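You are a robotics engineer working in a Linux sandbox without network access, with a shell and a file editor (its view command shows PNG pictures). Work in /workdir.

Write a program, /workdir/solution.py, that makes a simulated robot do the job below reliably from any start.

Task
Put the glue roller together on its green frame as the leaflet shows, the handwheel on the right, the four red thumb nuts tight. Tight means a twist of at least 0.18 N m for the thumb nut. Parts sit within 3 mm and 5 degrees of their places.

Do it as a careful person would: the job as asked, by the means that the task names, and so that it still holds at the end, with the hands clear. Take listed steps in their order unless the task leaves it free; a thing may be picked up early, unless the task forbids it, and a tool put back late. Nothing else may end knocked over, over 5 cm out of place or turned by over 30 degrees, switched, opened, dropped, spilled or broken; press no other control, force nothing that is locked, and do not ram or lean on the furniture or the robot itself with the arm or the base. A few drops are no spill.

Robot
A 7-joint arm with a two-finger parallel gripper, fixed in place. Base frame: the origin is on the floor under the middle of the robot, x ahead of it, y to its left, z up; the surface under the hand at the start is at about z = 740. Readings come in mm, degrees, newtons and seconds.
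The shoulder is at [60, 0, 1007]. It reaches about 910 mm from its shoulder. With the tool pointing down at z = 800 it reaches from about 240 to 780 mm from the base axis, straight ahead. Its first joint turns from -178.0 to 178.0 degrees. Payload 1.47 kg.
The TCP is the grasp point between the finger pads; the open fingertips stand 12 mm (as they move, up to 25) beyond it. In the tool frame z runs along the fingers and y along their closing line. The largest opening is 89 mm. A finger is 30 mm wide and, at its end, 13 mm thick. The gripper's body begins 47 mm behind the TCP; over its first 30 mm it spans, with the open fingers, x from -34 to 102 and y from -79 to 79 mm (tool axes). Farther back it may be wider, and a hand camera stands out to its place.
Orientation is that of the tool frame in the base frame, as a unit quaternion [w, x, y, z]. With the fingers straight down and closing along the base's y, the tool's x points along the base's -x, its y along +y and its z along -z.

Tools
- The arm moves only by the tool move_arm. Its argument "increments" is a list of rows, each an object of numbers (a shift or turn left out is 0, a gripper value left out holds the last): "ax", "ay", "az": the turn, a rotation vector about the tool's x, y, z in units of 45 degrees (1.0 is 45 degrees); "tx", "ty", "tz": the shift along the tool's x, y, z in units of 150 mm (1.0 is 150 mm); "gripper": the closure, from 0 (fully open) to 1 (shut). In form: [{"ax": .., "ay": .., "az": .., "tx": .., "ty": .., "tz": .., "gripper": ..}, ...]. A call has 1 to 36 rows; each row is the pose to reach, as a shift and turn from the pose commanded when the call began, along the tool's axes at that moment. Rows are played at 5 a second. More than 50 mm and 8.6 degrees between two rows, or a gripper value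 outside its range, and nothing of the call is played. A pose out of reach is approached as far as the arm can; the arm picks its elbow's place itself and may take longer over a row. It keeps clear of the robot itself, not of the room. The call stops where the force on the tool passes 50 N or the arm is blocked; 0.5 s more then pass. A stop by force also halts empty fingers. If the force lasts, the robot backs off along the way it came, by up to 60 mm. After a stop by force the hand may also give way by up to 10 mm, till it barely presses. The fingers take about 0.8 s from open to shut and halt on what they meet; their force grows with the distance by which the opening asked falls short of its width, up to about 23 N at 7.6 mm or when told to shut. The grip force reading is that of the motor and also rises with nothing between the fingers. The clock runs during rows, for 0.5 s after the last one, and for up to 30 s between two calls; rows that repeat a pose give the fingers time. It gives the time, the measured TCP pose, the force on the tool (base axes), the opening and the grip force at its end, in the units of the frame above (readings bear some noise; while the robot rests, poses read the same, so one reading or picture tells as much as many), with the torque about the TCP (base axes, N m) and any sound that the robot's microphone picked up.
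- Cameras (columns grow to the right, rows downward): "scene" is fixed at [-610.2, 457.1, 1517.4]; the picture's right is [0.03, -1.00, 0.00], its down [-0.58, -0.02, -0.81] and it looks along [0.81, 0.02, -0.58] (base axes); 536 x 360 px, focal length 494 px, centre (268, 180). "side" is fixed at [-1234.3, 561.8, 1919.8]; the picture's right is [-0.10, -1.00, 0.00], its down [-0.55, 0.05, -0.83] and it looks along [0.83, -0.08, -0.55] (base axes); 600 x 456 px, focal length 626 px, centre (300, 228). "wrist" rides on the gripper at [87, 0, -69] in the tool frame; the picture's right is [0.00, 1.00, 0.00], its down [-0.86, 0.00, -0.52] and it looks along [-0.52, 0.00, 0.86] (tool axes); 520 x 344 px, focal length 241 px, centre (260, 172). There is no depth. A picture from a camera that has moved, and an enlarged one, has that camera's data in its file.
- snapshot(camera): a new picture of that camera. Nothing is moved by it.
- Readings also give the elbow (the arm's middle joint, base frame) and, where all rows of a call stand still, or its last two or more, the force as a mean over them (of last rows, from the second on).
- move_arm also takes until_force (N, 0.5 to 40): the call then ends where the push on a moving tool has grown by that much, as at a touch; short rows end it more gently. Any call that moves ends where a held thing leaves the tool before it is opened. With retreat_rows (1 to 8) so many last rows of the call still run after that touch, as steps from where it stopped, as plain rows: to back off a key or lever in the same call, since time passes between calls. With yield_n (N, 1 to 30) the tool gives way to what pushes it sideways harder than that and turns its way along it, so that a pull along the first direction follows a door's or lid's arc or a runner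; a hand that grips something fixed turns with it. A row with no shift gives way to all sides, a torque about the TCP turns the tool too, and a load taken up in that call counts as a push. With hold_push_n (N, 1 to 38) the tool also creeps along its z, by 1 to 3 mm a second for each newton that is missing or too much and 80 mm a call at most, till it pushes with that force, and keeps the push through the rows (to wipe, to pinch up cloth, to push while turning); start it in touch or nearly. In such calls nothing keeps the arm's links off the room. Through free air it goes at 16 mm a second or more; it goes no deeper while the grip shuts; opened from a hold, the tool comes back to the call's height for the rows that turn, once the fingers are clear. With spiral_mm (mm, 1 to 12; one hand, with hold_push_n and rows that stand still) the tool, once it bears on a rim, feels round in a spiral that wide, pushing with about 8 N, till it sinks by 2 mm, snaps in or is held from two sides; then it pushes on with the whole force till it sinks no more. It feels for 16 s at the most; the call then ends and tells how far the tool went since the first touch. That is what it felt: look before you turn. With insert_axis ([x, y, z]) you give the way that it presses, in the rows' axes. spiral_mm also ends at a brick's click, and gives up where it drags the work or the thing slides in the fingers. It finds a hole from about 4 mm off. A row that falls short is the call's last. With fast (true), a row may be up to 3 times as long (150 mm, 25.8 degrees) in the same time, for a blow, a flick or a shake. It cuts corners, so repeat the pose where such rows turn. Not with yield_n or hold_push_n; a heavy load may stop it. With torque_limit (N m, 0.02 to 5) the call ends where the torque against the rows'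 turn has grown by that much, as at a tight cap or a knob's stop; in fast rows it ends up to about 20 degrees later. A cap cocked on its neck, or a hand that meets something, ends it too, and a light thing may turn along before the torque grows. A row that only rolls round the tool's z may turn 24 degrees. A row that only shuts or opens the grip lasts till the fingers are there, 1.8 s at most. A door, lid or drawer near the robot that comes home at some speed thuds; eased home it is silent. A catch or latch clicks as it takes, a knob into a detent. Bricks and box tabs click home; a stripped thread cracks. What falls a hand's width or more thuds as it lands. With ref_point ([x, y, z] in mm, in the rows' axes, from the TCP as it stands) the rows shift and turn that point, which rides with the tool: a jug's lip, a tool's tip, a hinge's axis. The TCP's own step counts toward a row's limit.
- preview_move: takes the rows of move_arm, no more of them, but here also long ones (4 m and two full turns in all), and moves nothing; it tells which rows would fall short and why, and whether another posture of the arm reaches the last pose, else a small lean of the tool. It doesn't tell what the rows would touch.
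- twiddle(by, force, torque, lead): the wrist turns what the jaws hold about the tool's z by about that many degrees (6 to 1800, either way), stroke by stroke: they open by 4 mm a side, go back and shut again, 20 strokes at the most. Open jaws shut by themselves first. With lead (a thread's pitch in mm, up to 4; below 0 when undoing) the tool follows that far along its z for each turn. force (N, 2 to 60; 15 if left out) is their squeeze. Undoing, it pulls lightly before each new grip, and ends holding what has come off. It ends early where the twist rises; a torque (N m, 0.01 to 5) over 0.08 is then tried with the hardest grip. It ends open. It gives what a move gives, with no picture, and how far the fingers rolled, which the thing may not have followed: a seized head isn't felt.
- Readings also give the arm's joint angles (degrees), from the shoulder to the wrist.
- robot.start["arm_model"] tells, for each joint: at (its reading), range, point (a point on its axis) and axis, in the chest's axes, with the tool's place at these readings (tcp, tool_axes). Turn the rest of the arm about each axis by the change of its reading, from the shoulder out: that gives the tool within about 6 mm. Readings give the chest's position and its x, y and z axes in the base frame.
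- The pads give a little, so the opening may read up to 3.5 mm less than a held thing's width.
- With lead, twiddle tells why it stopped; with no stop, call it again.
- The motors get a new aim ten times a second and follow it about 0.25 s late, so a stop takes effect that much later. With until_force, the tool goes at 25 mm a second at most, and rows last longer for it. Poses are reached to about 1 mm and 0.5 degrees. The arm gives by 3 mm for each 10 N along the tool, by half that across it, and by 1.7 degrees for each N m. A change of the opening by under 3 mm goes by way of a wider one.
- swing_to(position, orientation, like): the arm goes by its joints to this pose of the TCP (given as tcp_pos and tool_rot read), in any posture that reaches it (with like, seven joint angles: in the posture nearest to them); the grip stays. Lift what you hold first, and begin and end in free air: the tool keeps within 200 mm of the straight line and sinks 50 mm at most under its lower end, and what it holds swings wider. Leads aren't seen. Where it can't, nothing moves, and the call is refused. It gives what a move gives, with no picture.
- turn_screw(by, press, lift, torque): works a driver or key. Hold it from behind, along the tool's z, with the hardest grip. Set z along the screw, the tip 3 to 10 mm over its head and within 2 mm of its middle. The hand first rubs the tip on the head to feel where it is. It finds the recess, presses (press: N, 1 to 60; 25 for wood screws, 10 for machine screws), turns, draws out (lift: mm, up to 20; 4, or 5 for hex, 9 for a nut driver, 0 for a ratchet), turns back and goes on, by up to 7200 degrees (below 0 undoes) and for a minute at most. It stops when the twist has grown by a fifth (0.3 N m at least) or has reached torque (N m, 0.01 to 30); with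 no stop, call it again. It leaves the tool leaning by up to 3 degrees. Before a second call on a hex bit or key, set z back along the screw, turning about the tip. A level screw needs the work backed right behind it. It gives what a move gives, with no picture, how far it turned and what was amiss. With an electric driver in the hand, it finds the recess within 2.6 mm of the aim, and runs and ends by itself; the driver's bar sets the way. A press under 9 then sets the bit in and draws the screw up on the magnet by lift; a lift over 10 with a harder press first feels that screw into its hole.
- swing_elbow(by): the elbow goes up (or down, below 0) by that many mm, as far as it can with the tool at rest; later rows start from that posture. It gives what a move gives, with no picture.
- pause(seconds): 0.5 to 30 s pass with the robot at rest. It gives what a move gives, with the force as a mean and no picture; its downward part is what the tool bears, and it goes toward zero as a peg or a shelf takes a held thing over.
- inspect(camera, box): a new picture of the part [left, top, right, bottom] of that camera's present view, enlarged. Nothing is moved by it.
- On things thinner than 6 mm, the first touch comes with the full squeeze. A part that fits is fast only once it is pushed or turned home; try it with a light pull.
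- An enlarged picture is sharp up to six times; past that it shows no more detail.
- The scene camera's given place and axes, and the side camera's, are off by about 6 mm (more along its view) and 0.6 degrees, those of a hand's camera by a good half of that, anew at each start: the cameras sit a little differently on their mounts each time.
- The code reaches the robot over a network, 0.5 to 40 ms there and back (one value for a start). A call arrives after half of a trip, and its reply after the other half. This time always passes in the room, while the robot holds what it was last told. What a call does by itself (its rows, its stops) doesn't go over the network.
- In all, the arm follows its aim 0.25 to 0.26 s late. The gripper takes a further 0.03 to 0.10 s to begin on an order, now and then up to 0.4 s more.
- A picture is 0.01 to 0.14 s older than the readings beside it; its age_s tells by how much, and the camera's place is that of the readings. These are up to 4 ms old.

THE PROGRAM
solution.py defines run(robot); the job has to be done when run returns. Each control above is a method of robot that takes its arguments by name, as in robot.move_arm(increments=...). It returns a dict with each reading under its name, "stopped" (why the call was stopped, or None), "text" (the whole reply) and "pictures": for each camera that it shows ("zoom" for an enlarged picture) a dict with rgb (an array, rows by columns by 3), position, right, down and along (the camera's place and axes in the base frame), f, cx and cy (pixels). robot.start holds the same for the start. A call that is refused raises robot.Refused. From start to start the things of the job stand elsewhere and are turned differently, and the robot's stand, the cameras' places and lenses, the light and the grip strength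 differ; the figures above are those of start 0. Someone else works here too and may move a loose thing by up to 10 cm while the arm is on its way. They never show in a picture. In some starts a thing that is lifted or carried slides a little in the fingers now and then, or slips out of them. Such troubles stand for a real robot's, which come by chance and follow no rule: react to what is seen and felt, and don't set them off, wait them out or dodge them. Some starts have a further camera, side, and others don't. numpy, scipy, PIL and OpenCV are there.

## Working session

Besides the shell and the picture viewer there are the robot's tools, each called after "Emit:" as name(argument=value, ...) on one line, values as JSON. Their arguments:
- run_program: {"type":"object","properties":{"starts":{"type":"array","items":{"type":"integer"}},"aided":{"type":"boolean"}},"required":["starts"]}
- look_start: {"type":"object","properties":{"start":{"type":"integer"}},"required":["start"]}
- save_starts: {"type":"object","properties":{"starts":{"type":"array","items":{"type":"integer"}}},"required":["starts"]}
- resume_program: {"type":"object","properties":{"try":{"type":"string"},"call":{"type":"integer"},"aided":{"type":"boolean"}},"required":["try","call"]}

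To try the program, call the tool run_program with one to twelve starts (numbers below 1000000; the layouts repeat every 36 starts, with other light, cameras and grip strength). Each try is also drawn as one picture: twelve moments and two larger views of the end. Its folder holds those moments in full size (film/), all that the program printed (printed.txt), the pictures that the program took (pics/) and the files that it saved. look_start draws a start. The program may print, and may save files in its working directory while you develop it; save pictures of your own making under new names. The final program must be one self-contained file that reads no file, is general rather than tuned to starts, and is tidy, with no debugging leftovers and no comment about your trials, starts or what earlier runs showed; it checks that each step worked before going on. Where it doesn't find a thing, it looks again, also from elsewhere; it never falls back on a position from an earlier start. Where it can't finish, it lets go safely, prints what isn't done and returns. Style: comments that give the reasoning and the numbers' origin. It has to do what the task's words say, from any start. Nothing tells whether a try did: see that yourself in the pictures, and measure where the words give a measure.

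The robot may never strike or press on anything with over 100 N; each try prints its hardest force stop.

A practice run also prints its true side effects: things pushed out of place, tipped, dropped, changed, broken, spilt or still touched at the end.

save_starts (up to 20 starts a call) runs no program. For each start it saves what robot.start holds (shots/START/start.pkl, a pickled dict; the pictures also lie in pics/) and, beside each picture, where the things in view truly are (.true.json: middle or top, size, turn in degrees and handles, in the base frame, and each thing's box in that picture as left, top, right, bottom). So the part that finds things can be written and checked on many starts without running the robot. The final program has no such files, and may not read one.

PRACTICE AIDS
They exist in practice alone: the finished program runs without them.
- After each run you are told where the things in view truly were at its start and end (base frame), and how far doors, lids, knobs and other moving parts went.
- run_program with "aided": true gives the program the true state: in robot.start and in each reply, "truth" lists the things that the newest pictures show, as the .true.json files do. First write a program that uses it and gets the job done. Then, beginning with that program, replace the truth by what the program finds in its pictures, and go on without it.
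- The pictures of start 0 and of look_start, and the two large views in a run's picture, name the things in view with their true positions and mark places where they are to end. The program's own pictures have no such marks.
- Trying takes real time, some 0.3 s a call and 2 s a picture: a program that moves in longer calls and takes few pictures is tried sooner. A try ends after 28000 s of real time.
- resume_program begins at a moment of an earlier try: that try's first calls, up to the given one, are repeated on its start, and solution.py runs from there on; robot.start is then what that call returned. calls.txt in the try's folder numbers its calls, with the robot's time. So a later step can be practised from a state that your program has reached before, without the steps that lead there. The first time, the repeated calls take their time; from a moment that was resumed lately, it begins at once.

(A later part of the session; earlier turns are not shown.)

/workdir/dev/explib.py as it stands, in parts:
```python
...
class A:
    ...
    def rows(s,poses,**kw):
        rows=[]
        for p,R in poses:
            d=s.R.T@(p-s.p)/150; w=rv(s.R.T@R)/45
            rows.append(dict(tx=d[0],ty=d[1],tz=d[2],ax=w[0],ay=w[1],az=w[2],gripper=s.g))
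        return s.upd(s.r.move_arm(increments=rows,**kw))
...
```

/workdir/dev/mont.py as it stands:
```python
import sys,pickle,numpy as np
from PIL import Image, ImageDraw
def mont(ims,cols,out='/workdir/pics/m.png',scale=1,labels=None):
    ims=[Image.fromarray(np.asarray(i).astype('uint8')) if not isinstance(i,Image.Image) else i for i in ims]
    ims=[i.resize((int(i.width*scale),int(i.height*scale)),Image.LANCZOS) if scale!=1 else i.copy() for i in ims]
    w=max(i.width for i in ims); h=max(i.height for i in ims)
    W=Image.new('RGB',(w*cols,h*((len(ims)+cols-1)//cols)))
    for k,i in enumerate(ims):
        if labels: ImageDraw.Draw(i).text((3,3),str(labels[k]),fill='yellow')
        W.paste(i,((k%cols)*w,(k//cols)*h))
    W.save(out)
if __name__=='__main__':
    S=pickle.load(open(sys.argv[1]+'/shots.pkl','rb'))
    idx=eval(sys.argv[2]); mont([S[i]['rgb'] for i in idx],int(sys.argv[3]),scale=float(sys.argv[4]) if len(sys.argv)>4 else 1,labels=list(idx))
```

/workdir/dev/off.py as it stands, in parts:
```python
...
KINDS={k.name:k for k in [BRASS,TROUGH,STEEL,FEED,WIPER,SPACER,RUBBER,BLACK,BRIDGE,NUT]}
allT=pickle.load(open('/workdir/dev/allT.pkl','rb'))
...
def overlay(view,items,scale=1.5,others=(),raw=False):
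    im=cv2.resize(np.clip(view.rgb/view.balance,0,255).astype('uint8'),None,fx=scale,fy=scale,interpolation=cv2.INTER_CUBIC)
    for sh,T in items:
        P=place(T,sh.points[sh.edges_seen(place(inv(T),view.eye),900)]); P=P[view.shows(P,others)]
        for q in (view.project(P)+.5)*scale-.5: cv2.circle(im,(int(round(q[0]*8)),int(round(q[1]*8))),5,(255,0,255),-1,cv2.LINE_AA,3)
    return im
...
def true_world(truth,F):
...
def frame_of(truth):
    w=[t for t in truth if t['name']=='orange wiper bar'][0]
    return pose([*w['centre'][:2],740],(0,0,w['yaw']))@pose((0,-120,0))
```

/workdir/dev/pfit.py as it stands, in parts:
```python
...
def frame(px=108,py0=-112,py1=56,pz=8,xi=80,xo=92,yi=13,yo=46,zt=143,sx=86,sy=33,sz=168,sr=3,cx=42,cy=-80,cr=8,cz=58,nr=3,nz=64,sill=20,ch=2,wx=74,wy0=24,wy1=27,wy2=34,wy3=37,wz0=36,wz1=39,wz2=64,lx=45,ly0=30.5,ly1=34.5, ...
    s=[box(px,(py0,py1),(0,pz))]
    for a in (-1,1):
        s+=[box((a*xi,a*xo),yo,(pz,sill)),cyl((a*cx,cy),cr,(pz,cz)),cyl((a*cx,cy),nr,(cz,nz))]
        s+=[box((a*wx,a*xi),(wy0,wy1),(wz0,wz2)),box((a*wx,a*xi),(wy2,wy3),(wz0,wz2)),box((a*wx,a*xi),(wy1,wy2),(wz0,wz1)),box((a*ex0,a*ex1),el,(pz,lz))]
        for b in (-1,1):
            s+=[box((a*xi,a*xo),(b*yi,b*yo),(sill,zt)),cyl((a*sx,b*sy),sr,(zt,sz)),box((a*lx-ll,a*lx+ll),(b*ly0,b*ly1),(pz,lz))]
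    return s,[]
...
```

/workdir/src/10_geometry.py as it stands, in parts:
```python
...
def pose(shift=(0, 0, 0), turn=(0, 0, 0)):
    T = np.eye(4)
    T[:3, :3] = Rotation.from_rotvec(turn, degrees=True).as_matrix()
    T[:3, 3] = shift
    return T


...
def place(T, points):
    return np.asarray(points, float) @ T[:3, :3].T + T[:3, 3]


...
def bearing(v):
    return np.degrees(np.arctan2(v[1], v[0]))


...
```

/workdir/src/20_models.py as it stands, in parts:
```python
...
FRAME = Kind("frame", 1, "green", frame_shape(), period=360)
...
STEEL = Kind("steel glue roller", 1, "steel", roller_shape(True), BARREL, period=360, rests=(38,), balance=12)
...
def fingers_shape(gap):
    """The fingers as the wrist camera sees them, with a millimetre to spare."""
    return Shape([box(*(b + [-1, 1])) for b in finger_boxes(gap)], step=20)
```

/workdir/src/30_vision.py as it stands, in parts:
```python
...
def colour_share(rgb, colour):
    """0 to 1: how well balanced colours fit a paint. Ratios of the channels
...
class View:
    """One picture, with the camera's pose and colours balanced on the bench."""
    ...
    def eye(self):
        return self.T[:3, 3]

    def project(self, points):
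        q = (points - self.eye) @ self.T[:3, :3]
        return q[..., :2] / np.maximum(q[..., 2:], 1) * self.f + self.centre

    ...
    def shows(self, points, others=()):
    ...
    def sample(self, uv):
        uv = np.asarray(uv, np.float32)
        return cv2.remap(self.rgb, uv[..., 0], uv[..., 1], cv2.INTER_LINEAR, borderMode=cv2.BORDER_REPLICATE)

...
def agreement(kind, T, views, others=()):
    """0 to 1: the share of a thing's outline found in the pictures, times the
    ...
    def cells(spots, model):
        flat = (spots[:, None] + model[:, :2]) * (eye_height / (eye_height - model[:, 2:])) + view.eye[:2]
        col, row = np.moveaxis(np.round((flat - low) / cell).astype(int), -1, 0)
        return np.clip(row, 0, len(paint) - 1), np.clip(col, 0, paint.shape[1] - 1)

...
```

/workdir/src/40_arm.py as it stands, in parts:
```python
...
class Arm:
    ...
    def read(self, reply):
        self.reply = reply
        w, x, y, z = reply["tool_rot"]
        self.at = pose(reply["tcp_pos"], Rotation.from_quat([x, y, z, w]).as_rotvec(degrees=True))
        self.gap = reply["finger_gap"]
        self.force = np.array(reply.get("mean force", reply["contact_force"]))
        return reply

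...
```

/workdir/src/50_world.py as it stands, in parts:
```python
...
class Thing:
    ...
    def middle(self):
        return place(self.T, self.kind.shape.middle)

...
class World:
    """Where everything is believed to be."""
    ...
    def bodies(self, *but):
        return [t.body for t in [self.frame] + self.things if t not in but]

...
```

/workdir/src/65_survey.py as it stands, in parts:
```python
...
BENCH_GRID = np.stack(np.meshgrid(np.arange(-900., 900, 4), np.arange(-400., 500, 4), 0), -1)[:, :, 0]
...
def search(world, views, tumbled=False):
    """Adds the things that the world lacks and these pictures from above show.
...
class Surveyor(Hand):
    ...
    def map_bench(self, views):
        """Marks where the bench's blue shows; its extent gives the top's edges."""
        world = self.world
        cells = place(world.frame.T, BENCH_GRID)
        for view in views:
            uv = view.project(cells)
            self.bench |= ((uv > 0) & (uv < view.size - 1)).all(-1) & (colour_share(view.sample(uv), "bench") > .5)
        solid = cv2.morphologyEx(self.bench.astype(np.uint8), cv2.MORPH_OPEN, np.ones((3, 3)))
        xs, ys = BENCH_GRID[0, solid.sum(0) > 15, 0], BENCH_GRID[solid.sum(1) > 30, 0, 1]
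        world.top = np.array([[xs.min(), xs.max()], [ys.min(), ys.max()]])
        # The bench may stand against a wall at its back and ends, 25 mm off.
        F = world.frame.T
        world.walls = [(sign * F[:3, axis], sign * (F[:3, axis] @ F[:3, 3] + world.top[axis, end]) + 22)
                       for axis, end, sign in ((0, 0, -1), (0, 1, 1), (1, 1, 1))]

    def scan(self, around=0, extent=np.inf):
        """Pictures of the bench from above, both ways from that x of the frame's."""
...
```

Emit:
run_program(starts=[38,44,47,52,58,61,68,71], aided=true)

```text
start 38: the program ran to its end; ended at 72 s after 60 calls; force stops 0; side effects: none; picture: runs/019_start38/film.png
truly, at the start (base frame, mm): steel glue roller middle [529.0, 388.0, 778.0], turned -90.0 degrees; rubber roller middle [616.0, 400.0, 778.0], turned -90.0 degrees; glue trough middle [699.0, 324.0, 754.0], turned -88.0 degrees; feed table middle [712.0, -345.0, 750.0], turned -17.0 degrees; orange wiper bar middle [730.0, 120.0, 765.0], turned -90.0 degrees; brass bearing block middle [703.0, -108.0, 750.0], turned 106.0 degrees; white spacer block middle [690.0, -24.0, 777.0], turned 19.0 degrees; black bearing block middle [580.0, -84.0, 751.0], turned -171.0 degrees; bridge bar middle [710.0, -215.0, 761.0], turned -90.0 degrees; brass bearing block middle [480.0, 125.0, 750.0], turned 94.0 degrees; white spacer block middle [466.0, -345.0, 777.0], turned -113.0 degrees; black bearing block middle [691.0, 101.0, 751.0], turned -144.0 degrees; bridge bar middle [710.0, -265.0, 761.0], turned -90.0 degrees; thumb nut middle [566.0, -35.0, 748.0], turned -91.0 degrees; thumb nut middle [607.0, -148.0, 748.0], turned 109.0 degrees; thumb nut middle [847.0, 101.0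, 748.0], turned -161.0 degrees
truly, at the end (base frame, mm): steel glue roller middle [529.0, 388.0, 778.0], turned -90.0 degrees; rubber roller middle [616.0, 400.0, 778.0], turned -90.0 degrees; glue trough middle [699.0, 324.0, 754.0], turned -88.0 degrees; feed table middle [712.0, -345.0, 750.0], turned -17.0 degrees; orange wiper bar middle [730.0, 120.0, 765.0], turned -90.0 degrees; brass bearing block middle [703.0, -108.0, 750.0], turned 106.0 degrees; white spacer block middle [690.0, -24.0, 777.0], turned 19.0 degrees; black bearing block middle [580.0, -84.0, 751.0], turned -171.0 degrees; bridge bar middle [710.0, -215.0, 761.0], turned -90.0 degrees; brass bearing block middle [480.0, 125.0, 750.0], turned 94.0 degrees; white spacer block middle [466.0, -345.0, 777.0], turned -113.0 degrees; black bearing block middle [691.0, 101.0, 751.0], turned -144.0 degrees; bridge bar middle [710.0, -265.0, 761.0], turned -90.0 degrees; thumb nut middle [566.0, -35.0, 748.0], turned -91.0 degrees; thumb nut middle [607.0, -148.0, 748.0], turned 109.0 degrees; thumb nut middle [847.0, 101.0, 748.0], turned -161.0 degrees
[[-728.0, 616.0], [-184.0, 268.0]] [-724.  112.    0.] [-120.    297.39  295.  ] 35.27643442153931

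start 44: the program ran to its end; ended at 64 s after 53 calls; force stops 0; side effects: none; picture: runs/019_start44/film.png
truly, at the start (base frame, mm): steel glue roller middle [379.0, 438.0, 778.0], turned -90.0 degrees; rubber roller middle [466.0, 450.0, 778.0], turned -90.0 degrees; glue trough middle [545.0, 401.0, 754.0], turned -87.0 degrees; feed table middle [598.0, -63.0, 758.0], turned -33.0 degrees; orange wiper bar middle [580.0, 170.0, 765.0], turned -90.0 degrees; brass bearing block middle [311.0, 201.0, 750.0], turned -11.0 degrees; white spacer block middle [451.0, -43.0, 777.0], turned -178.0 degrees; black bearing block middle [532.0, 292.0, 751.0], turned 139.0 degrees; bridge bar middle [560.0, -165.0, 761.0], turned -90.0 degrees; brass bearing block middle [377.0, -89.0, 750.0], turned 127.0 degrees; white spacer block middle [671.0, 140.0, 777.0], turned -154.0 degrees; black bearing block middle [396.0, -335.0, 751.0], turned 5.0 degrees; bridge bar middle [560.0, -215.0, 761.0], turned -90.0 degrees; thumb nut middle [507.0, 23.0, 748.0], turned 122.0 degrees; thumb nut middle [557.0, -77.0, 750.0], turned 19.0 degrees; thumb nut middle [570.0, 46.0, 748.0], turned 73.0 degrees
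truly, at the end (base frame, mm): steel glue roller middle [379.0, 438.0, 778.0], turned -90.0 degrees; rubber roller middle [466.0, 450.0, 778.0], turned -90.0 degrees; glue trough middle [545.0, 401.0, 754.0], turned -87.0 degrees; feed table middle [598.0, -63.0, 758.0], turned -33.0 degrees; orange wiper bar middle [580.0, 170.0, 765.0], turned -90.0 degrees; brass bearing block middle [311.0, 201.0, 750.0], turned -11.0 degrees; white spacer block middle [451.0, -43.0, 777.0], turned -178.0 degrees; black bearing block middle [532.0, 292.0, 751.0], turned 139.0 degrees; bridge bar middle [560.0, -165.0, 761.0], turned -90.0 degrees; brass bearing block middle [377.0, -89.0, 750.0], turned 127.0 degrees; white spacer block middle [671.0, 140.0, 777.0], turned -154.0 degrees; black bearing block middle [396.0, -335.0, 751.0], turned 5.0 degrees; bridge bar middle [560.0, -215.0, 761.0], turned -90.0 degrees; thumb nut middle [507.0, 23.0, 748.0], turned 122.0 degrees; thumb nut middle [557.0, -77.0, 750.0], turned 19.0 degrees; thumb nut middle [570.0, 46.0, 748.0], turned 73.0 degrees
[[-800.0, 616.0], [-192.0, 268.0]] [-576.  144.   -0.] [-112.    305.39  295.  ] 33.116474866867065

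start 47: the program ran to its end; ended at 63 s after 55 calls; force stops 0; side effects: none; picture: runs/019_start47/film.png
truly, at the start (base frame, mm): steel glue roller middle [135.0, 613.0, 778.0], turned -45.0 degrees; rubber roller middle [188.0, 683.0, 778.0], turned -45.0 degrees; glue trough middle [186.0, 805.0, 754.0], turned 134.0 degrees; feed table middle [708.0, 134.0, 760.0], turned 157.0 degrees; orange wiper bar middle [467.0, 566.0, 765.0], turned -45.0 degrees; brass bearing block middle [711.0, 460.0, 750.0], turned -92.0 degrees; white spacer block middle [487.0, 339.0, 777.0], turned 58.0 degrees; black bearing block middle [510.0, 277.0, 751.0], turned 17.0 degrees; bridge bar middle [689.0, 315.0, 761.0], turned -45.0 degrees; brass bearing block middle [498.0, 188.0, 750.0], turned -137.0 degrees; white spacer block middle [443.0, 250.0, 777.0], turned -135.0 degrees; black bearing block middle [759.0, 416.0, 751.0], turned -157.0 degrees; bridge bar middle [725.0, 279.0, 761.0], turned -45.0 degrees; thumb nut middle [536.0, 454.0, 748.0], turned -115.0 degrees; thumb nut middle [593.0, 357.0, 748.0], turned 76.0 degrees; thumb nut middle [603.0, 472.0, 748.0], turned 60.0 degrees
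truly, at the end (base frame, mm): steel glue roller middle [135.0, 613.0, 778.0], turned -45.0 degrees; rubber roller middle [188.0, 683.0, 778.0], turned -45.0 degrees; glue trough middle [186.0, 805.0, 754.0], turned 134.0 degrees; feed table middle [708.0, 134.0, 760.0], turned 157.0 degrees; orange wiper bar middle [467.0, 566.0, 765.0], turned -45.0 degrees; brass bearing block middle [711.0, 460.0, 750.0], turned -92.0 degrees; white spacer block middle [487.0, 339.0, 777.0], turned 58.0 degrees; black bearing block middle [510.0, 277.0, 751.0], turned 17.0 degrees; bridge bar middle [689.0, 315.0, 761.0], turned -45.0 degrees; brass bearing block middle [498.0, 188.0, 750.0], turned -137.0 degrees; white spacer block middle [443.0, 250.0, 777.0], turned -135.0 degrees; black bearing block middle [759.0, 416.0, 751.0], turned -157.0 degrees; bridge bar middle [725.0, 279.0, 761.0], turned -45.0 degrees; thumb nut middle [536.0, 454.0, 748.0], turned -115.0 degrees; thumb nut middle [593.0, 357.0, 748.0], turned 76.0 degrees; thumb nut middle [603.0, 472.0, 748.0], turned 60.0 degrees
[[-716.0, 616.0], [-184.0, 268.0]] [-712.  144.    0.] [-144.    289.39  295.  ] 36.54598307609558

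start 52: the program crashed; ended at 23 s after 24 calls; force stops 0; side effects: panel door leaf is still touched; picture: runs/019_start52/film.png
truly, at the start (base frame, mm): steel glue roller middle [329.0, 688.0, 778.0], turned -90.0 degrees; rubber roller middle [416.0, 700.0, 778.0], turned -90.0 degrees; glue trough middle [490.0, 648.0, 754.0], turned -89.0 degrees; feed table middle [280.0, 25.0, 756.0], turned 95.0 degrees; orange wiper bar middle [530.0, 420.0, 765.0], turned -90.0 degrees; brass bearing block middle [488.0, 404.0, 750.0], turned 150.0 degrees; white spacer block middle [328.0, 270.0, 777.0], turned 94.0 degrees; black bearing block middle [574.0, 323.0, 751.0], turned -65.0 degrees; bridge bar middle [510.0, 85.0, 761.0], turned -90.0 degrees; brass bearing block middle [616.0, 419.0, 750.0], turned -34.0 degrees; white spacer block middle [635.0, 195.0, 777.0], turned 105.0 degrees; black bearing block middle [394.0, -58.0, 751.0], turned 64.0 degrees; bridge bar middle [510.0, 35.0, 761.0], turned -90.0 degrees; thumb nut middle [466.0, 237.0, 748.0], turned 17.0 degrees; thumb nut middle [516.0, 196.0, 748.0], turned 72.0 degrees; thumb nut middle [635.0, 299.0, 748.0], turned 18.0 degrees
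truly, at the end (base frame, mm): steel glue roller middle [329.0, 688.0, 778.0], turned -90.0 degrees; rubber roller middle [416.0, 700.0, 778.0], turned -90.0 degrees; glue trough middle [490.0, 648.0, 754.0], turned -89.0 degrees; feed table middle [280.0, 25.0, 756.0], turned 95.0 degrees; orange wiper bar middle [530.0, 420.0, 765.0], turned -90.0 degrees; brass bearing block middle [488.0, 404.0, 750.0], turned 150.0 degrees; white spacer block middle [328.0, 270.0, 777.0], turned 94.0 degrees; black bearing block middle [574.0, 323.0, 751.0], turned -65.0 degrees; bridge bar middle [510.0, 85.0, 761.0], turned -90.0 degrees; brass bearing block middle [616.0, 419.0, 750.0], turned -34.0 degrees; white spacer block middle [635.0, 195.0, 777.0], turned 105.0 degrees; black bearing block middle [394.0, -58.0, 751.0], turned 64.0 degrees; bridge bar middle [510.0, 35.0, 761.0], turned -90.0 degrees; thumb nut middle [466.0, 237.0, 748.0], turned 17.0 degrees; thumb nut middle [516.0, 196.0, 748.0], turned 72.0 degrees; thumb nut middle [635.0, 299.0, 748.0], turned 18.0 degrees
   GO FAILED the arm was stopped: stopped in row 4: the arm was blocked; the commanded pose is now the measured one from [ 355.71  153.53 1088.02] (np.float64(179.90375314683973), array([ 0.01, 27.97, -0.  ])) to [ 355.37   39.8  1088.24] (np.float64(179.92843280379194), array([ 0., 28.,  0.])) posture (array(0.45), np.float64(11.446614436033759)) at [ 355.8   68.3 1089.6] (np.float64(179.88198607774117), array([ 0.2 , 27.77, -0.  ])) [53.4, -62.4, -18.9, 147.2, -36.3, 73.8, 45.6] [-0.5  0.3  0.6] 88.9
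Traceback (most recent call last):
  File "solution.py", line 1409, in run
    h=Surveyor(robot); t=time.time(); h.survey(); W=h.world; c=place(inv(W.frame.T),W.clutter)
                                      ~~~~~~~~^^
  File "solution.py", line 1138, in survey
    views = self.scan()
  File "solution.py", line 1212, in scan
    self.travel(station)
    ~~~~~~~~~~~^^^^^^^^^
  File "solution.py", line 1009, in travel
    arm.go(T)
    ~~~~~~^^^
  File "solution.py", line 1402, in _go2
    try: return _go(self,goal,**o)
                ~~~^^^^^^^^^^^^^^^
  File "solution.py", line 728, in go
    raise Trouble(f"the arm was stopped: {stopped}")
<run_path>.Trouble: the arm was stopped: stopped in row 4: the arm was blocked; the commanded pose is now the measured one

start 58: the program ran to its end; ended at 65 s after 55 calls; force stops 0; side effects: none; picture: runs/019_start58/film.png
truly, at the start (base frame, mm): steel glue roller middle [379.0, 238.0, 778.0], turned -90.0 degrees; rubber roller middle [466.0, 250.0, 778.0], turned -90.0 degrees; glue trough middle [548.0, 227.0, 754.0], turned -96.0 degrees; feed table middle [433.0, -267.0, 750.0], turned 87.0 degrees; orange wiper bar middle [580.0, -30.0, 765.0], turned -90.0 degrees; brass bearing block middle [339.0, -282.0, 750.0], turned 154.0 degrees; white spacer block middle [357.0, -184.0, 777.0], turned -177.0 degrees; black bearing block middle [624.0, -200.0, 751.0], turned -113.0 degrees; bridge bar middle [560.0, -365.0, 761.0], turned -90.0 degrees; brass bearing block middle [664.0, -353.0, 750.0], turned 44.0 degrees; white spacer block middle [454.0, -158.0, 777.0], turned 67.0 degrees; black bearing block middle [550.0, -318.0, 751.0], turned 28.0 degrees; bridge bar middle [560.0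, -415.0, 761.0], turned -90.0 degrees; thumb nut middle [510.0, -156.0, 748.0], turned -24.0 degrees; thumb nut middle [532.0, -236.0, 748.0], turned -87.0 degrees; thumb nut middle [566.0, -182.0, 748.0], turned -45.0 degrees
truly, at the end (base frame, mm): steel glue roller middle [379.0, 238.0, 778.0], turned -90.0 degrees; rubber roller middle [466.0, 250.0, 778.0], turned -90.0 degrees; glue trough middle [548.0, 227.0, 754.0], turned -96.0 degrees; feed table middle [433.0, -267.0, 750.0], turned 87.0 degrees; orange wiper bar middle [580.0, -30.0, 765.0], turned -90.0 degrees; brass bearing block middle [339.0, -282.0, 750.0], turned 154.0 degrees; white spacer block middle [357.0, -184.0, 777.0], turned -177.0 degrees; black bearing block middle [624.0, -200.0, 751.0], turned -113.0 degrees; bridge bar middle [560.0, -365.0, 761.0], turned -90.0 degrees; brass bearing block middle [664.0, -353.0, 750.0], turned 44.0 degrees; white spacer block middle [454.0, -158.0, 777.0], turned 67.0 degrees; bridge bar middle [560.0, -415.0, 761.0], turned -90.0 degrees; thumb nut middle [510.0, -156.0, 748.0], turned -24.0 degrees; thumb nut middle [532.0, -236.0, 748.0], turned -87.0 degrees; thumb nut middle [566.0, -182.0, 748.0], turned -45.0 degrees; thumb nut middle [578.0, -255.0, 748.0], turned -7.0 degrees
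[[-744.0, 616.0], [-164.0, 268.0]] [-540.  144.    0.] [-120.    237.39  295.  ] 36.89789152145386

start 61: the program ran to its end; ended at 62 s after 50 calls; force stops 0; side effects: none; picture: runs/019_start61/film.png
truly, at the start (base frame, mm): steel glue roller middle [719.0, 42.0, 778.0], turned -135.0 degrees; rubber roller middle [789.0, -11.0, 778.0], turned -135.0 degrees; glue trough middle [820.0, -88.0, 754.0], turned -132.0 degrees; feed table middle [219.0, -506.0, 755.0], turned 115.0 degrees; orange wiper bar middle [672.0, -290.0, 765.0], turned -135.0 degrees; brass bearing block middle [379.0, -266.0, 750.0], turned -34.0 degrees; white spacer block middle [465.0, -281.0, 777.0], turned 42.0 degrees; black bearing block middle [383.0, -356.0, 751.0], turned -106.0 degrees; bridge bar middle [421.0, -512.0, 761.0], turned -135.0 degrees; brass bearing block middle [614.0, -391.0, 750.0], turned 126.0 degrees; white spacer block middle [472.0, -428.0, 777.0], turned -10.0 degrees; black bearing block middle [510.0, -530.0, 751.0], turned 103.0 degrees; bridge bar middle [386.0, -548.0, 761.0], turned -135.0 degrees; thumb nut middle [526.0, -385.0, 748.0], turned -123.0 degrees; thumb nut middle [418.0, -398.0, 748.0], turned -104.0 degrees; thumb nut middle [609.0, -461.0, 748.0], turned -67.0 degrees
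truly, at the end (base frame, mm): steel glue roller middle [719.0, 42.0, 778.0], turned -135.0 degrees; rubber roller middle [789.0, -11.0, 778.0], turned -135.0 degrees; glue trough middle [820.0, -88.0, 754.0], turned -132.0 degrees; feed table middle [219.0, -506.0, 755.0], turned 115.0 degrees; orange wiper bar middle [672.0, -290.0, 765.0], turned -135.0 degrees; brass bearing block middle [379.0, -266.0, 750.0], turned -34.0 degrees; white spacer block middle [465.0, -281.0, 777.0], turned 42.0 degrees; black bearing block middle [383.0, -356.0, 751.0], turned -106.0 degrees; bridge bar middle [421.0, -512.0, 761.0], turned -135.0 degrees; brass bearing block middle [614.0, -391.0, 750.0], turned 126.0 degrees; white spacer block middle [472.0, -428.0, 777.0], turned -10.0 degrees; black bearing block middle [510.0, -530.0, 751.0], turned 103.0 degrees; bridge bar middle [386.0, -548.0, 761.0], turned -135.0 degrees; thumb nut middle [526.0, -385.0, 748.0], turned -123.0 degrees; thumb nut middle [418.0, -398.0, 748.0], turned -104.0 degrees; thumb nut middle [609.0, -461.0, 748.0], turned -67.0 degrees
[[-616.0, 616.0], [-164.0, 268.0]] [-612.  136.    0.] [-164.    229.39  295.  ] 36.01636981964111

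start 68: the program ran to its end; ended at 63 s after 52 calls; force stops 0; side effects: none; picture: runs/019_start68/film.png
truly, at the start (base frame, mm): steel glue roller middle [135.0, 472.0, 778.0], turned -45.0 degrees; rubber roller middle [188.0, 541.0, 778.0], turned -45.0 degrees; glue trough middle [267.0, 574.0, 754.0], turned -45.0 degrees; feed table middle [601.0, 237.0, 759.0], turned 119.0 degrees; orange wiper bar middle [467.0, 424.0, 765.0], turned -45.0 degrees; brass bearing block middle [690.0, 234.0, 750.0], turned -17.0 degrees; white spacer block middle [542.0, 338.0, 777.0], turned 81.0 degrees; black bearing block middle [772.0, 31.0, 751.0], turned -25.0 degrees; bridge bar middle [689.0, 173.0, 761.0], turned -45.0 degrees; brass bearing block middle [393.0, 135.0, 750.0], turned -106.0 degrees; white spacer block middle [511.0, 176.0, 777.0], turned 91.0 degrees; black bearing block middle [673.0, 302.0, 751.0], turned 161.0 degrees; bridge bar middle [734.0, 129.0, 761.0], turned -44.0 degrees; thumb nut middle [471.0, 225.0, 748.0], turned 81.0 degrees; thumb nut middle [566.0, 219.0, 748.0], turned 103.0 degrees; thumb nut middle [625.0, 337.0, 748.0], turned -171.0 degrees
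truly, at the end (base frame, mm): steel glue roller middle [135.0, 472.0, 778.0], turned -45.0 degrees; rubber roller middle [188.0, 541.0, 778.0], turned -45.0 degrees; glue trough middle [267.0, 574.0, 754.0], turned -45.0 degrees; feed table middle [601.0, 237.0, 759.0], turned 119.0 degrees; orange wiper bar middle [467.0, 424.0, 765.0], turned -45.0 degrees; brass bearing block middle [690.0, 234.0, 750.0], turned -17.0 degrees; white spacer block middle [542.0, 338.0, 777.0], turned 81.0 degrees; black bearing block middle [772.0, 31.0, 751.0], turned -25.0 degrees; bridge bar middle [689.0, 173.0, 761.0], turned -45.0 degrees; brass bearing block middle [393.0, 135.0, 750.0], turned -106.0 degrees; white spacer block middle [511.0, 176.0, 777.0], turned 91.0 degrees; black bearing block middle [673.0, 302.0, 751.0], turned 161.0 degrees; bridge bar middle [734.0, 129.0, 761.0], turned -44.0 degrees; thumb nut middle [471.0, 225.0, 748.0], turned 81.0 degrees; thumb nut middle [566.0, 219.0, 748.0], turned 103.0 degrees; thumb nut middle [625.0, 337.0, 748.0], turned -171.0 degrees
[[-680.0, 616.0], [-164.0, 268.0]] [-588.  148.   -0.] [-128.    305.39  295.  ] 33.470102310180664

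start 71: the program ran to its end; ended at 59 s after 49 calls; force stops 0; side effects: none; picture: runs/019_start71/film.png
truly, at the start (base frame, mm): steel glue roller middle [29.0, 649.0, 778.0], turned -45.0 degrees; rubber roller middle [82.0, 718.0, 778.0], turned -45.0 degrees; glue trough middle [150.0, 759.0, 754.0], turned -41.0 degrees; feed table middle [643.0, 216.0, 755.0], turned 26.0 degrees; orange wiper bar middle [361.0, 601.0, 765.0], turned -45.0 degrees; brass bearing block middle [591.0, 518.0, 750.0], turned -91.0 degrees; white spacer block middle [489.0, 242.0, 777.0], turned -63.0 degrees; black bearing block middle [306.0, 337.0, 751.0], turned -92.0 degrees; bridge bar middle [583.0, 350.0, 761.0], turned -45.0 degrees; brass bearing block middle [341.0, 549.0, 750.0], turned -128.0 degrees; white spacer block middle [378.0, 367.0, 777.0], turned -100.0 degrees; black bearing block middle [463.0, 567.0, 751.0], turned 86.0 degrees; bridge bar middle [619.0, 315.0, 761.0], turned -45.0 degrees; thumb nut middle [395.0, 425.0, 748.0], turned 180.0 degrees; thumb nut middle [484.0, 368.0, 748.0], turned 95.0 degrees; thumb nut middle [423.0, 501.0, 748.0], turned -158.0 degrees
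truly, at the end (base frame, mm): steel glue roller middle [29.0, 649.0, 778.0], turned -45.0 degrees; rubber roller middle [82.0, 718.0, 778.0], turned -45.0 degrees; glue trough middle [150.0, 759.0, 754.0], turned -41.0 degrees; feed table middle [643.0, 216.0, 755.0], turned 26.0 degrees; orange wiper bar middle [361.0, 601.0, 765.0], turned -45.0 degrees; brass bearing block middle [591.0, 518.0, 750.0], turned -91.0 degrees; white spacer block middle [489.0, 242.0, 777.0], turned -63.0 degrees; black bearing block middle [306.0, 337.0, 751.0], turned -92.0 degrees; bridge bar middle [583.0, 350.0, 761.0], turned -45.0 degrees; brass bearing block middle [341.0, 549.0, 750.0], turned -128.0 degrees; white spacer block middle [378.0, 367.0, 777.0], turned -100.0 degrees; black bearing block middle [463.0, 567.0, 751.0], turned 86.0 degrees; bridge bar middle [619.0, 315.0, 761.0], turned -45.0 degrees; thumb nut middle [395.0, 425.0, 748.0], turned 180.0 degrees; thumb nut middle [484.0, 368.0, 748.0], turned 95.0 degrees; thumb nut middle [423.0, 501.0, 748.0], turned -158.0 degrees
[[-660.0, 616.0], [-168.0, 268.0]] [-656.  124.    0.] [-120.    257.39  295.  ] 32.687061071395874
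```

View /workdir/runs/019_start52/film.png

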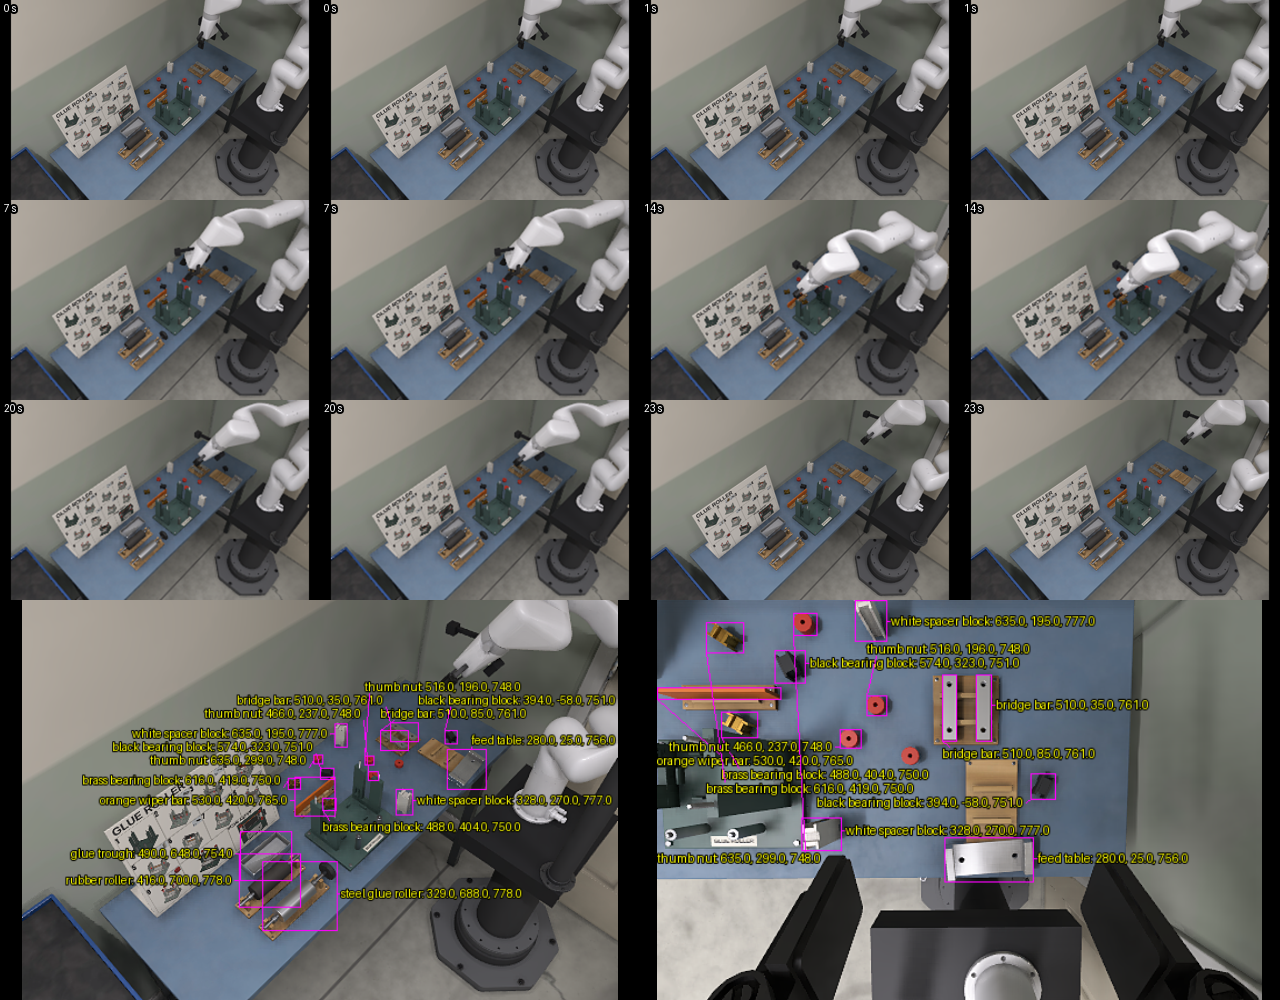

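```bash
cd /workdir
cat > /tmp/a.py <<'EOF'
exec(open('/workdir/dev/off.py').read())
st=pickle.load(open('shots/16/start.pkl','rb')); m=st['arm_model']
print({k:np.array(v).round(1).tolist() for k,v in m.items() if k in('point','at','range')})
def fk(q):
    T=np.eye(4); P=[]
    for p,a,q0,qq in zip(m['point'],m['axis'],m['at'],q):
        P.append(place(T,p)); T=T@pose(p)@pose(turn=np.array(a)*(qq-q0))@pose(-np.array(p))
    return np.array(P)+st['chest position'],place(T,m['tcp'])+st['chest position']
print(fk([53.4, -62.4, -18.9, 147.2, -36.3, 73.8, 45.6]))
for s in range(36):
    F=frame_of(allT[s]); b=place(inv(F),(60,0,0)); st=pickle.load(open(f'shots/{s}/start.pkl','rb'))
    print(s,b[:2].round(),place(inv(F),st['elbow']).round(),end=' | ')
EOF
python3 /tmp/a.py
cat >> dev/off.py <<'EOF'
def load_scan(d):
    F,top,walls,clutter,vs=pickle.load(open(d+'/scan.pkl','rb')); views=[]
    for x in vs:
        v=View.__new__(View); v.__dict__.update(x); v.rgb=(x['rgb']*v.balance).astype(np.float32); v.fingers=[(fingers_shape(89),x['fingers'])]; v.maps={}; views.append(v)
    W=World(Thing(FRAME,F)); W.top,W.walls,W.clutter=top,walls,clutter
    return W,views
EOF
cat > /tmp/b.py <<'EOF'
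exec(open('/workdir/dev/off.py').read())
ims=[]
for d in sorted(glob.glob('runs/01[79]_start*/scan.pkl')):
    W,views=load_scan(d[:-9]); cells=place(W.frame.T,BENCH_GRID); n=np.zeros(cells.shape[:2]); b=n.copy()
    for v in views:
        uv=v.project(cells); ins=((uv>0)&(uv<v.size-1)).all(-1); n+=ins; b+=ins&(colour_share(v.sample(uv),'bench')>.5)
    im=np.dstack([(n>0)*60,b/np.maximum(n,1)*255,(b>0)*255])[::-1]; ims.append(im)
mont(ims,3)
EOF
python3 /tmp/b.py
```

```text
{'at': [40.3, -4.1, 0.4, 95.6, 0.0, 88.5, -139.4], 'range': [[-175.0, 175.0], [-116.0, 118.0], [-175.0, 175.0], [-3.0, 181.0], [-175.0, 175.0], [-95.0, 178.0], [-175.0, 175.0]], 'point': [[60.0, 0.0, 0.0], [60.0, 0.0, 0.0], [44.1, -13.5, 292.3], [83.8, 20.6, 296.0], [345.1, 245.0, 364.3], [345.1, 245.0, 364.3], [402.8, 294.6, 267.3]]}
(array([[  60.  ,   -0.1 , 1007.  ],
       [  60.  ,   -0.1 , 1007.  ],
       [ -94.83, -208.61, 1142.75],
       [ -67.46, -200.25, 1186.72],
       [ 193.14,   14.49, 1283.01],
       [ 193.14,   14.49, 1283.01],
       [ 285.58,   68.48, 1221.86]]), array([ 355.41,   67.99, 1089.33]))
0 [ 112. -418.] [ 128. -462.  560.] | 1 [  62. -417.] [  80. -479.  557.] | 2 [ 120. -550.] [ 131. -561.  565.] | 3 [ 213. -468.] [ 343. -578.  512.] | 4 [  62. -518.] [  74. -555.  560.] | 5 [ 112. -517.] [ 122. -459.  559.] | 6 [ 170. -400.] [ 161. -398.  565.] | 7 [  62. -518.] [  63. -530.  566.] | 8 [ 170. -400.] [ 170. -403.  563.] | 9 [ 112. -468.] [ 201. -484.  551.] | 10 [ 163. -417.] [ 173. -442.  566.] | 11 [ 112. -568.] [ 273. -706.  480.] | 12 [ 213. -468.] [ 341. -588.  505.] | 13 [  12. -468.] [  41. -523.  557.] | 14 [ 112. -468.] [  83. -443.  561.] | 15 [ 163. -518.] [ 180. -454.  557.] | 16 [ 420. -350.] [ 398. -328.  560.] | 17 [ 213. -468.] [ 209. -525.  560.]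 | 18 [ -30. -400.] [  23. -371.  557.] | 19 [ -30. -550.] [  31. -540.  558.] | 20 [ 163. -417.] [ 293. -563.  495.] | 21 [  13. -417.] [  35. -483.  556.] | 22 [ -30. -400.] [ -11. -391.  563.] | 23 [  12. -468.] [  16. -442.  565.] | 24 [ 112. -418.] [ 224. -561.  505.] | 25 [ 228. -518.] [ 314. -399.  524.] | 26 [ 112. -568.] [ 141. -644.  556.] | 27 [ 162. -468.] [ 170. -430.  562.] | 28 [ 162. -468.] [ 103. -414.  554.] | 29 [ 162. -468.] [ 220. -571.  537.] | 30 [ 213. -468.] [ 204. -435.  564.] | 31 [  62. -567.] [  47. -544.  562.] | 32 [  12. -468.] [  94. -519.  547.] | 33 [ 278. -468.] [ 367. -338.  522.] | 34 [ 112. -418.] [ 118. -432.  566.] | 35 [ 212. -518.] [ 282. -607.  543.] | 
```

View /workdir/pics/m.png

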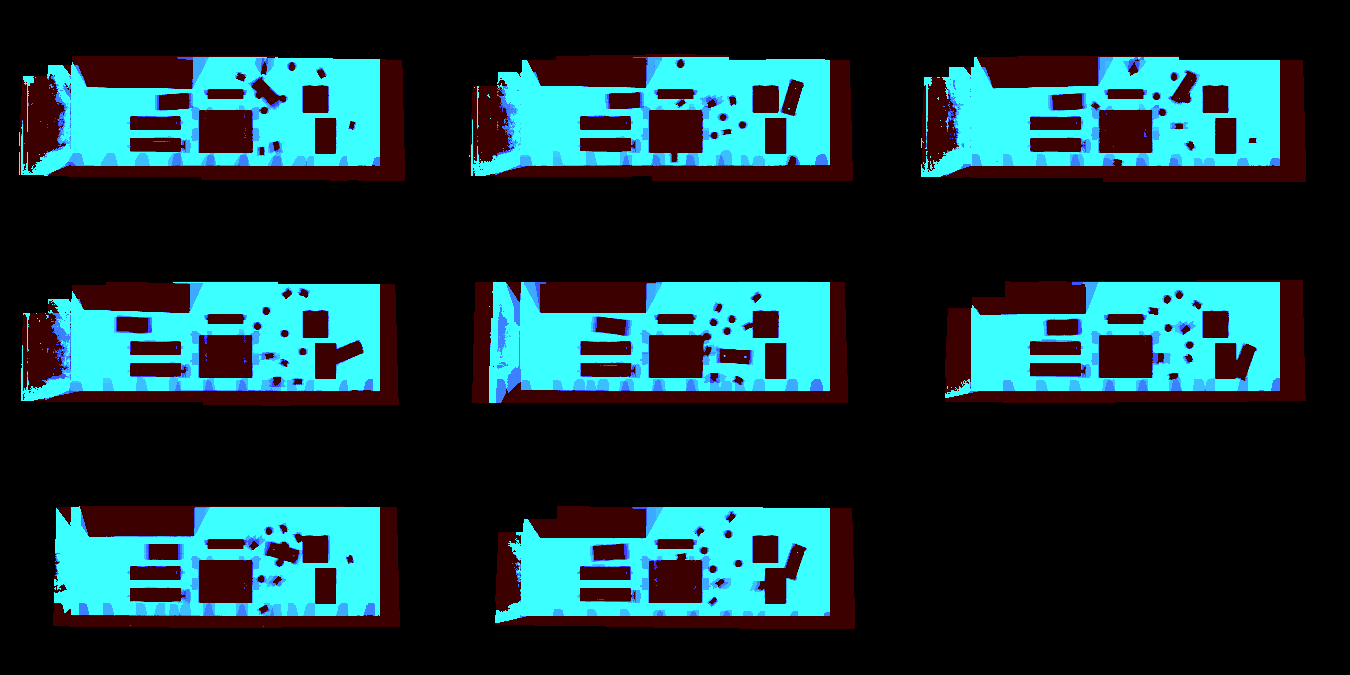

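```bash
cd /workdir && python3 - <<'EOF'
p='src/65_survey.py'; s=open(p).read()
s=s.replace('''        xs, ys = BENCH_GRID[0, solid.sum(0) > 15, 0], BENCH_GRID[solid.sum(1) > 30, 0, 1]
''','''        columns, rows = solid.sum(0), solid.sum(1)
        xs, ys = BENCH_GRID[0, columns > columns.max() / 4, 0], BENCH_GRID[rows > rows.max() / 4, 0, 1]
''')
open(p,'w').write(s)
EOF
cat > dev/stest.py <<'EOF'
exec(open('/workdir/dev/off.py').read())
import re
for d in sys.argv[1:]:
    s=int(re.search(r'start(\d+)',d).group(1))%36
    W,views=load_scan(d); t=time.time(); search(W,views); t=time.time()-t
    F=W.frame.T; out=[]; used=set()
    for tr in allT[s]:
        if tr['name'] not in KINDS: continue
        k=KINDS[tr['name']]; c=[x for x in W.things if x.kind is k]
        if not c: out.append('MISSING '+k.name); continue
        x=min(c,key=lambda x:norm(x.middle-tr['centre'])); used.add(id(x)); e=x.middle-tr['centre']; a=(bearing(x.T[:,0])-tr['yaw']+k.period/2)%k.period-k.period/2
        if norm(e)>2.5 or abs(a)>4 or x.match<.65: out.append(f"{k.name[:6]} e{e.round(1)} a{a:.0f} m{x.match:.2f} tilt{np.degrees(np.arccos(abs(x.T[2,2]))):.0f}")
    ex=[f"{x.kind.name[:6]}{place(inv(F),x.middle).round()[:2]} {x.match:.2f}" for x in W.things if id(x) not in used]
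    print(d,s,f'{t:.0f}s',len(W.things),'|',' | '.join(out),'\n     extra:',' '.join(ex))
EOF
python3 dev/stest.py runs/017_start6 runs/019_start38 runs/019_start44 runs/019_start47 > /tmp/o1 & python3 dev/stest.py runs/019_start58 runs/019_start61 runs/019_start68 runs/019_start71 > /tmp/o2; wait; cat /tmp/o1 /tmp/o2
```

```text
runs/017_start6 6 70s 17 | steel  e[86.2  0.3 -0.1] a-0 m0.72 tilt0 | rubber e[-87.3   0.3  -0.1] a0 m0.87 tilt0 | feed t e[-7.5 -8.9 -4.6] a3 m0.52 tilt13 | thumb  e[-45.8  75.3  -0.6] a-0 m0.83 tilt0 | thumb  e[-61.8 -20.7  -1.6] a2 m0.83 tilt0 
     extra: thumb [266. 225.] 0.92 feed t[400. -45.] 0.81 wiper [ -0. 120.] 0.54
runs/019_start38 2 66s 19 | brass  e[ 0.5 -0.4 -0.1] a0 m0.63 tilt0 | black  e[ 1.3 -0.8 -0.1] a0 m0.55 tilt0 | bridge e[ 0.3 -0.3  0.1] a0 m0.60 tilt0 
     extra: thumb [190.  28.] 0.83 feed t[400. -45.] 0.85 wiper [  0. 120.] 0.51
runs/019_start44 8 81s 17 | steel  e[ 4.1 -0.1 -0. ] a-3 m0.56 tilt0 | brass  e[-1.3  0.2 -0. ] a-0 m0.57 tilt0 | black  e[-1.2 -0.5 -0.1] a-0 m0.59 tilt0 | brass  e[-1.5 -0.2 -0. ] a0 m0.63 tilt0 | black  e[134.8 626.5  -0.1] a-46 m0.59 tilt0 | thumb  e[88.2 52.4 -1.5] a-15 m0.87 tilt0 
     extra: feed t[400. -46.] 0.85 bridge[362.  99.] 0.71
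runs/019_start47 11 66s 17 | black  e[-0.1  0.2  0. ] a0 m0.59 tilt0 | brass  e[212.3 271.8   0. ] a45 m0.76 tilt0 | bridge e[-0.2 -0.   0.2] a0 m0.64 tilt0 
     extra: thumb [309. -10.] 0.90 feed t[400. -46.] 0.81
runs/019_start58 22 73s 20 | brass  e[-0.  -0.6  0. ] a0 m0.61 tilt0 | bridge e[-0.6 -0.3  0.2] a0 m0.62 tilt0 
     extra: thumb [226. 118.] 0.90 feed t[400. -46.] 0.85 bridge[362. 105.] 0.61 roller[-280.    5.] 0.57
runs/019_start61 25 56s 20 | steel  e[ 4.4 -3.6 -0.2] a-3 m0.50 tilt0 | feed t e[0.2 1.2 6.8] a0 m0.80 tilt0 | brass  e[ 0.2  0.5 -0.2] a-0 m0.55 tilt0 | black  e[-127.   173.9   -0.2] a-29 m0.86 tilt0 
     extra: thumb [215. 214.] 0.89 feed t[400. -46.] 0.84 wiper [  3. 119.] 0.54 bridge[410. -48.] 0.51 roller[-280.    5.] 0.53
runs/019_start68 32 72s 20 | black  e[-0.3  0.8  0.2] a0 m0.59 tilt0 | black  e[-0.9  1.1  0.2] a-0 m0.64 tilt0 
     extra: thumb [233. 112.] 0.62 feed t[400. -46.] 0.86 wiper [ -0. 120.] 0.56 bridge[372. 105.] 0.55
runs/019_start71 35 63s 17 | MISSING steel glue roller | black  e[-0.  -0.4  0.3] a1 m0.50 tilt0 | bridge e[-0.5 -0.4  0.5] a-0 m0.62 tilt0 
     extra: thumb [212. 156.] 0.91 feed t[400. -46.] 0.82
```

```bash
cd /workdir && cat > /tmp/c.py <<'EOF'
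exec(open('/workdir/dev/off.py').read())
ims=[];lab=[]
for d,s,names in [('runs/017_start6',6,['steel glue roller']),('runs/019_start71',35,['steel glue roller','black bearing block']),('runs/019_start44',8,['black bearing block','brass bearing block'])]:
    W,views=load_scan(d); TW=true_world(allT[s],W.frame.T)
    for th in TW.things:
        if th.kind.name in names:
            vs=sorted([v for v in views if v.shows(th.middle[None]).all()],key=lambda v:norm(v.project(th.middle)-v.centre))
            ms=[agreement(th.kind,th.T,[v],TW.bodies(th)) for v in vs]
            print(d,th.kind.name,[m and round(m,2) for m in ms],agreement(th.kind,th.T,vs,TW.bodies(th)),agreement(th.kind,th.T,vs,W.bodies()))
            v=vs[0]; sc=1 if th.kind is STEEL else 3
            for items in ([],[th.body]):
                im=overlay(v,items,sc); c=(v.project(th.middle)*sc).astype(int); im=np.pad(im,((200,200),(200,200),(0,0)))[c[1]+100:c[1]+300,c[0]+50:c[0]+350]; ims.append(im)
mont(ims,4)
EOF
python3 /tmp/c.py
```

```text
runs/017_start6 steel glue roller [np.float64(0.74), np.float64(0.83), np.float64(0.89)] 0.8087282469787698 0.8087282469787698
runs/019_start71 steel glue roller [np.float64(0.81), np.float64(0.85), np.float64(0.85)] 0.8346091415648843 0.8185532991751783
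runs/019_start71 black bearing block [np.float64(0.41), np.float64(0.68), np.float64(0.41)] 0.5116942150971402 0.5116942150971402
runs/019_start71 black bearing block [np.float64(0.84), np.float64(0.84), np.float64(0.9)] 0.8694751357213399 0.8694751357213399
runs/019_start44 brass bearing block [np.float64(0.39), np.float64(0.17), np.float64(0.1)] 0.20769754542748478 0.20769754542748478
runs/019_start44 black bearing block [np.float64(0.61), np.float64(0.47), np.float64(0.8), np.float64(0.56), np.float64(0.15), np.float64(0.13)] 0.3391149135221972 0.3391149135221972
runs/019_start44 brass bearing block [np.float64(0.24), np.float64(0.25), np.float64(0.35)] 0.27635725829812235 0.27635725829812235
runs/019_start44 black bearing block [np.float64(0.25), np.float64(0.25)] 0.253474480338211 0.253474480338211
```

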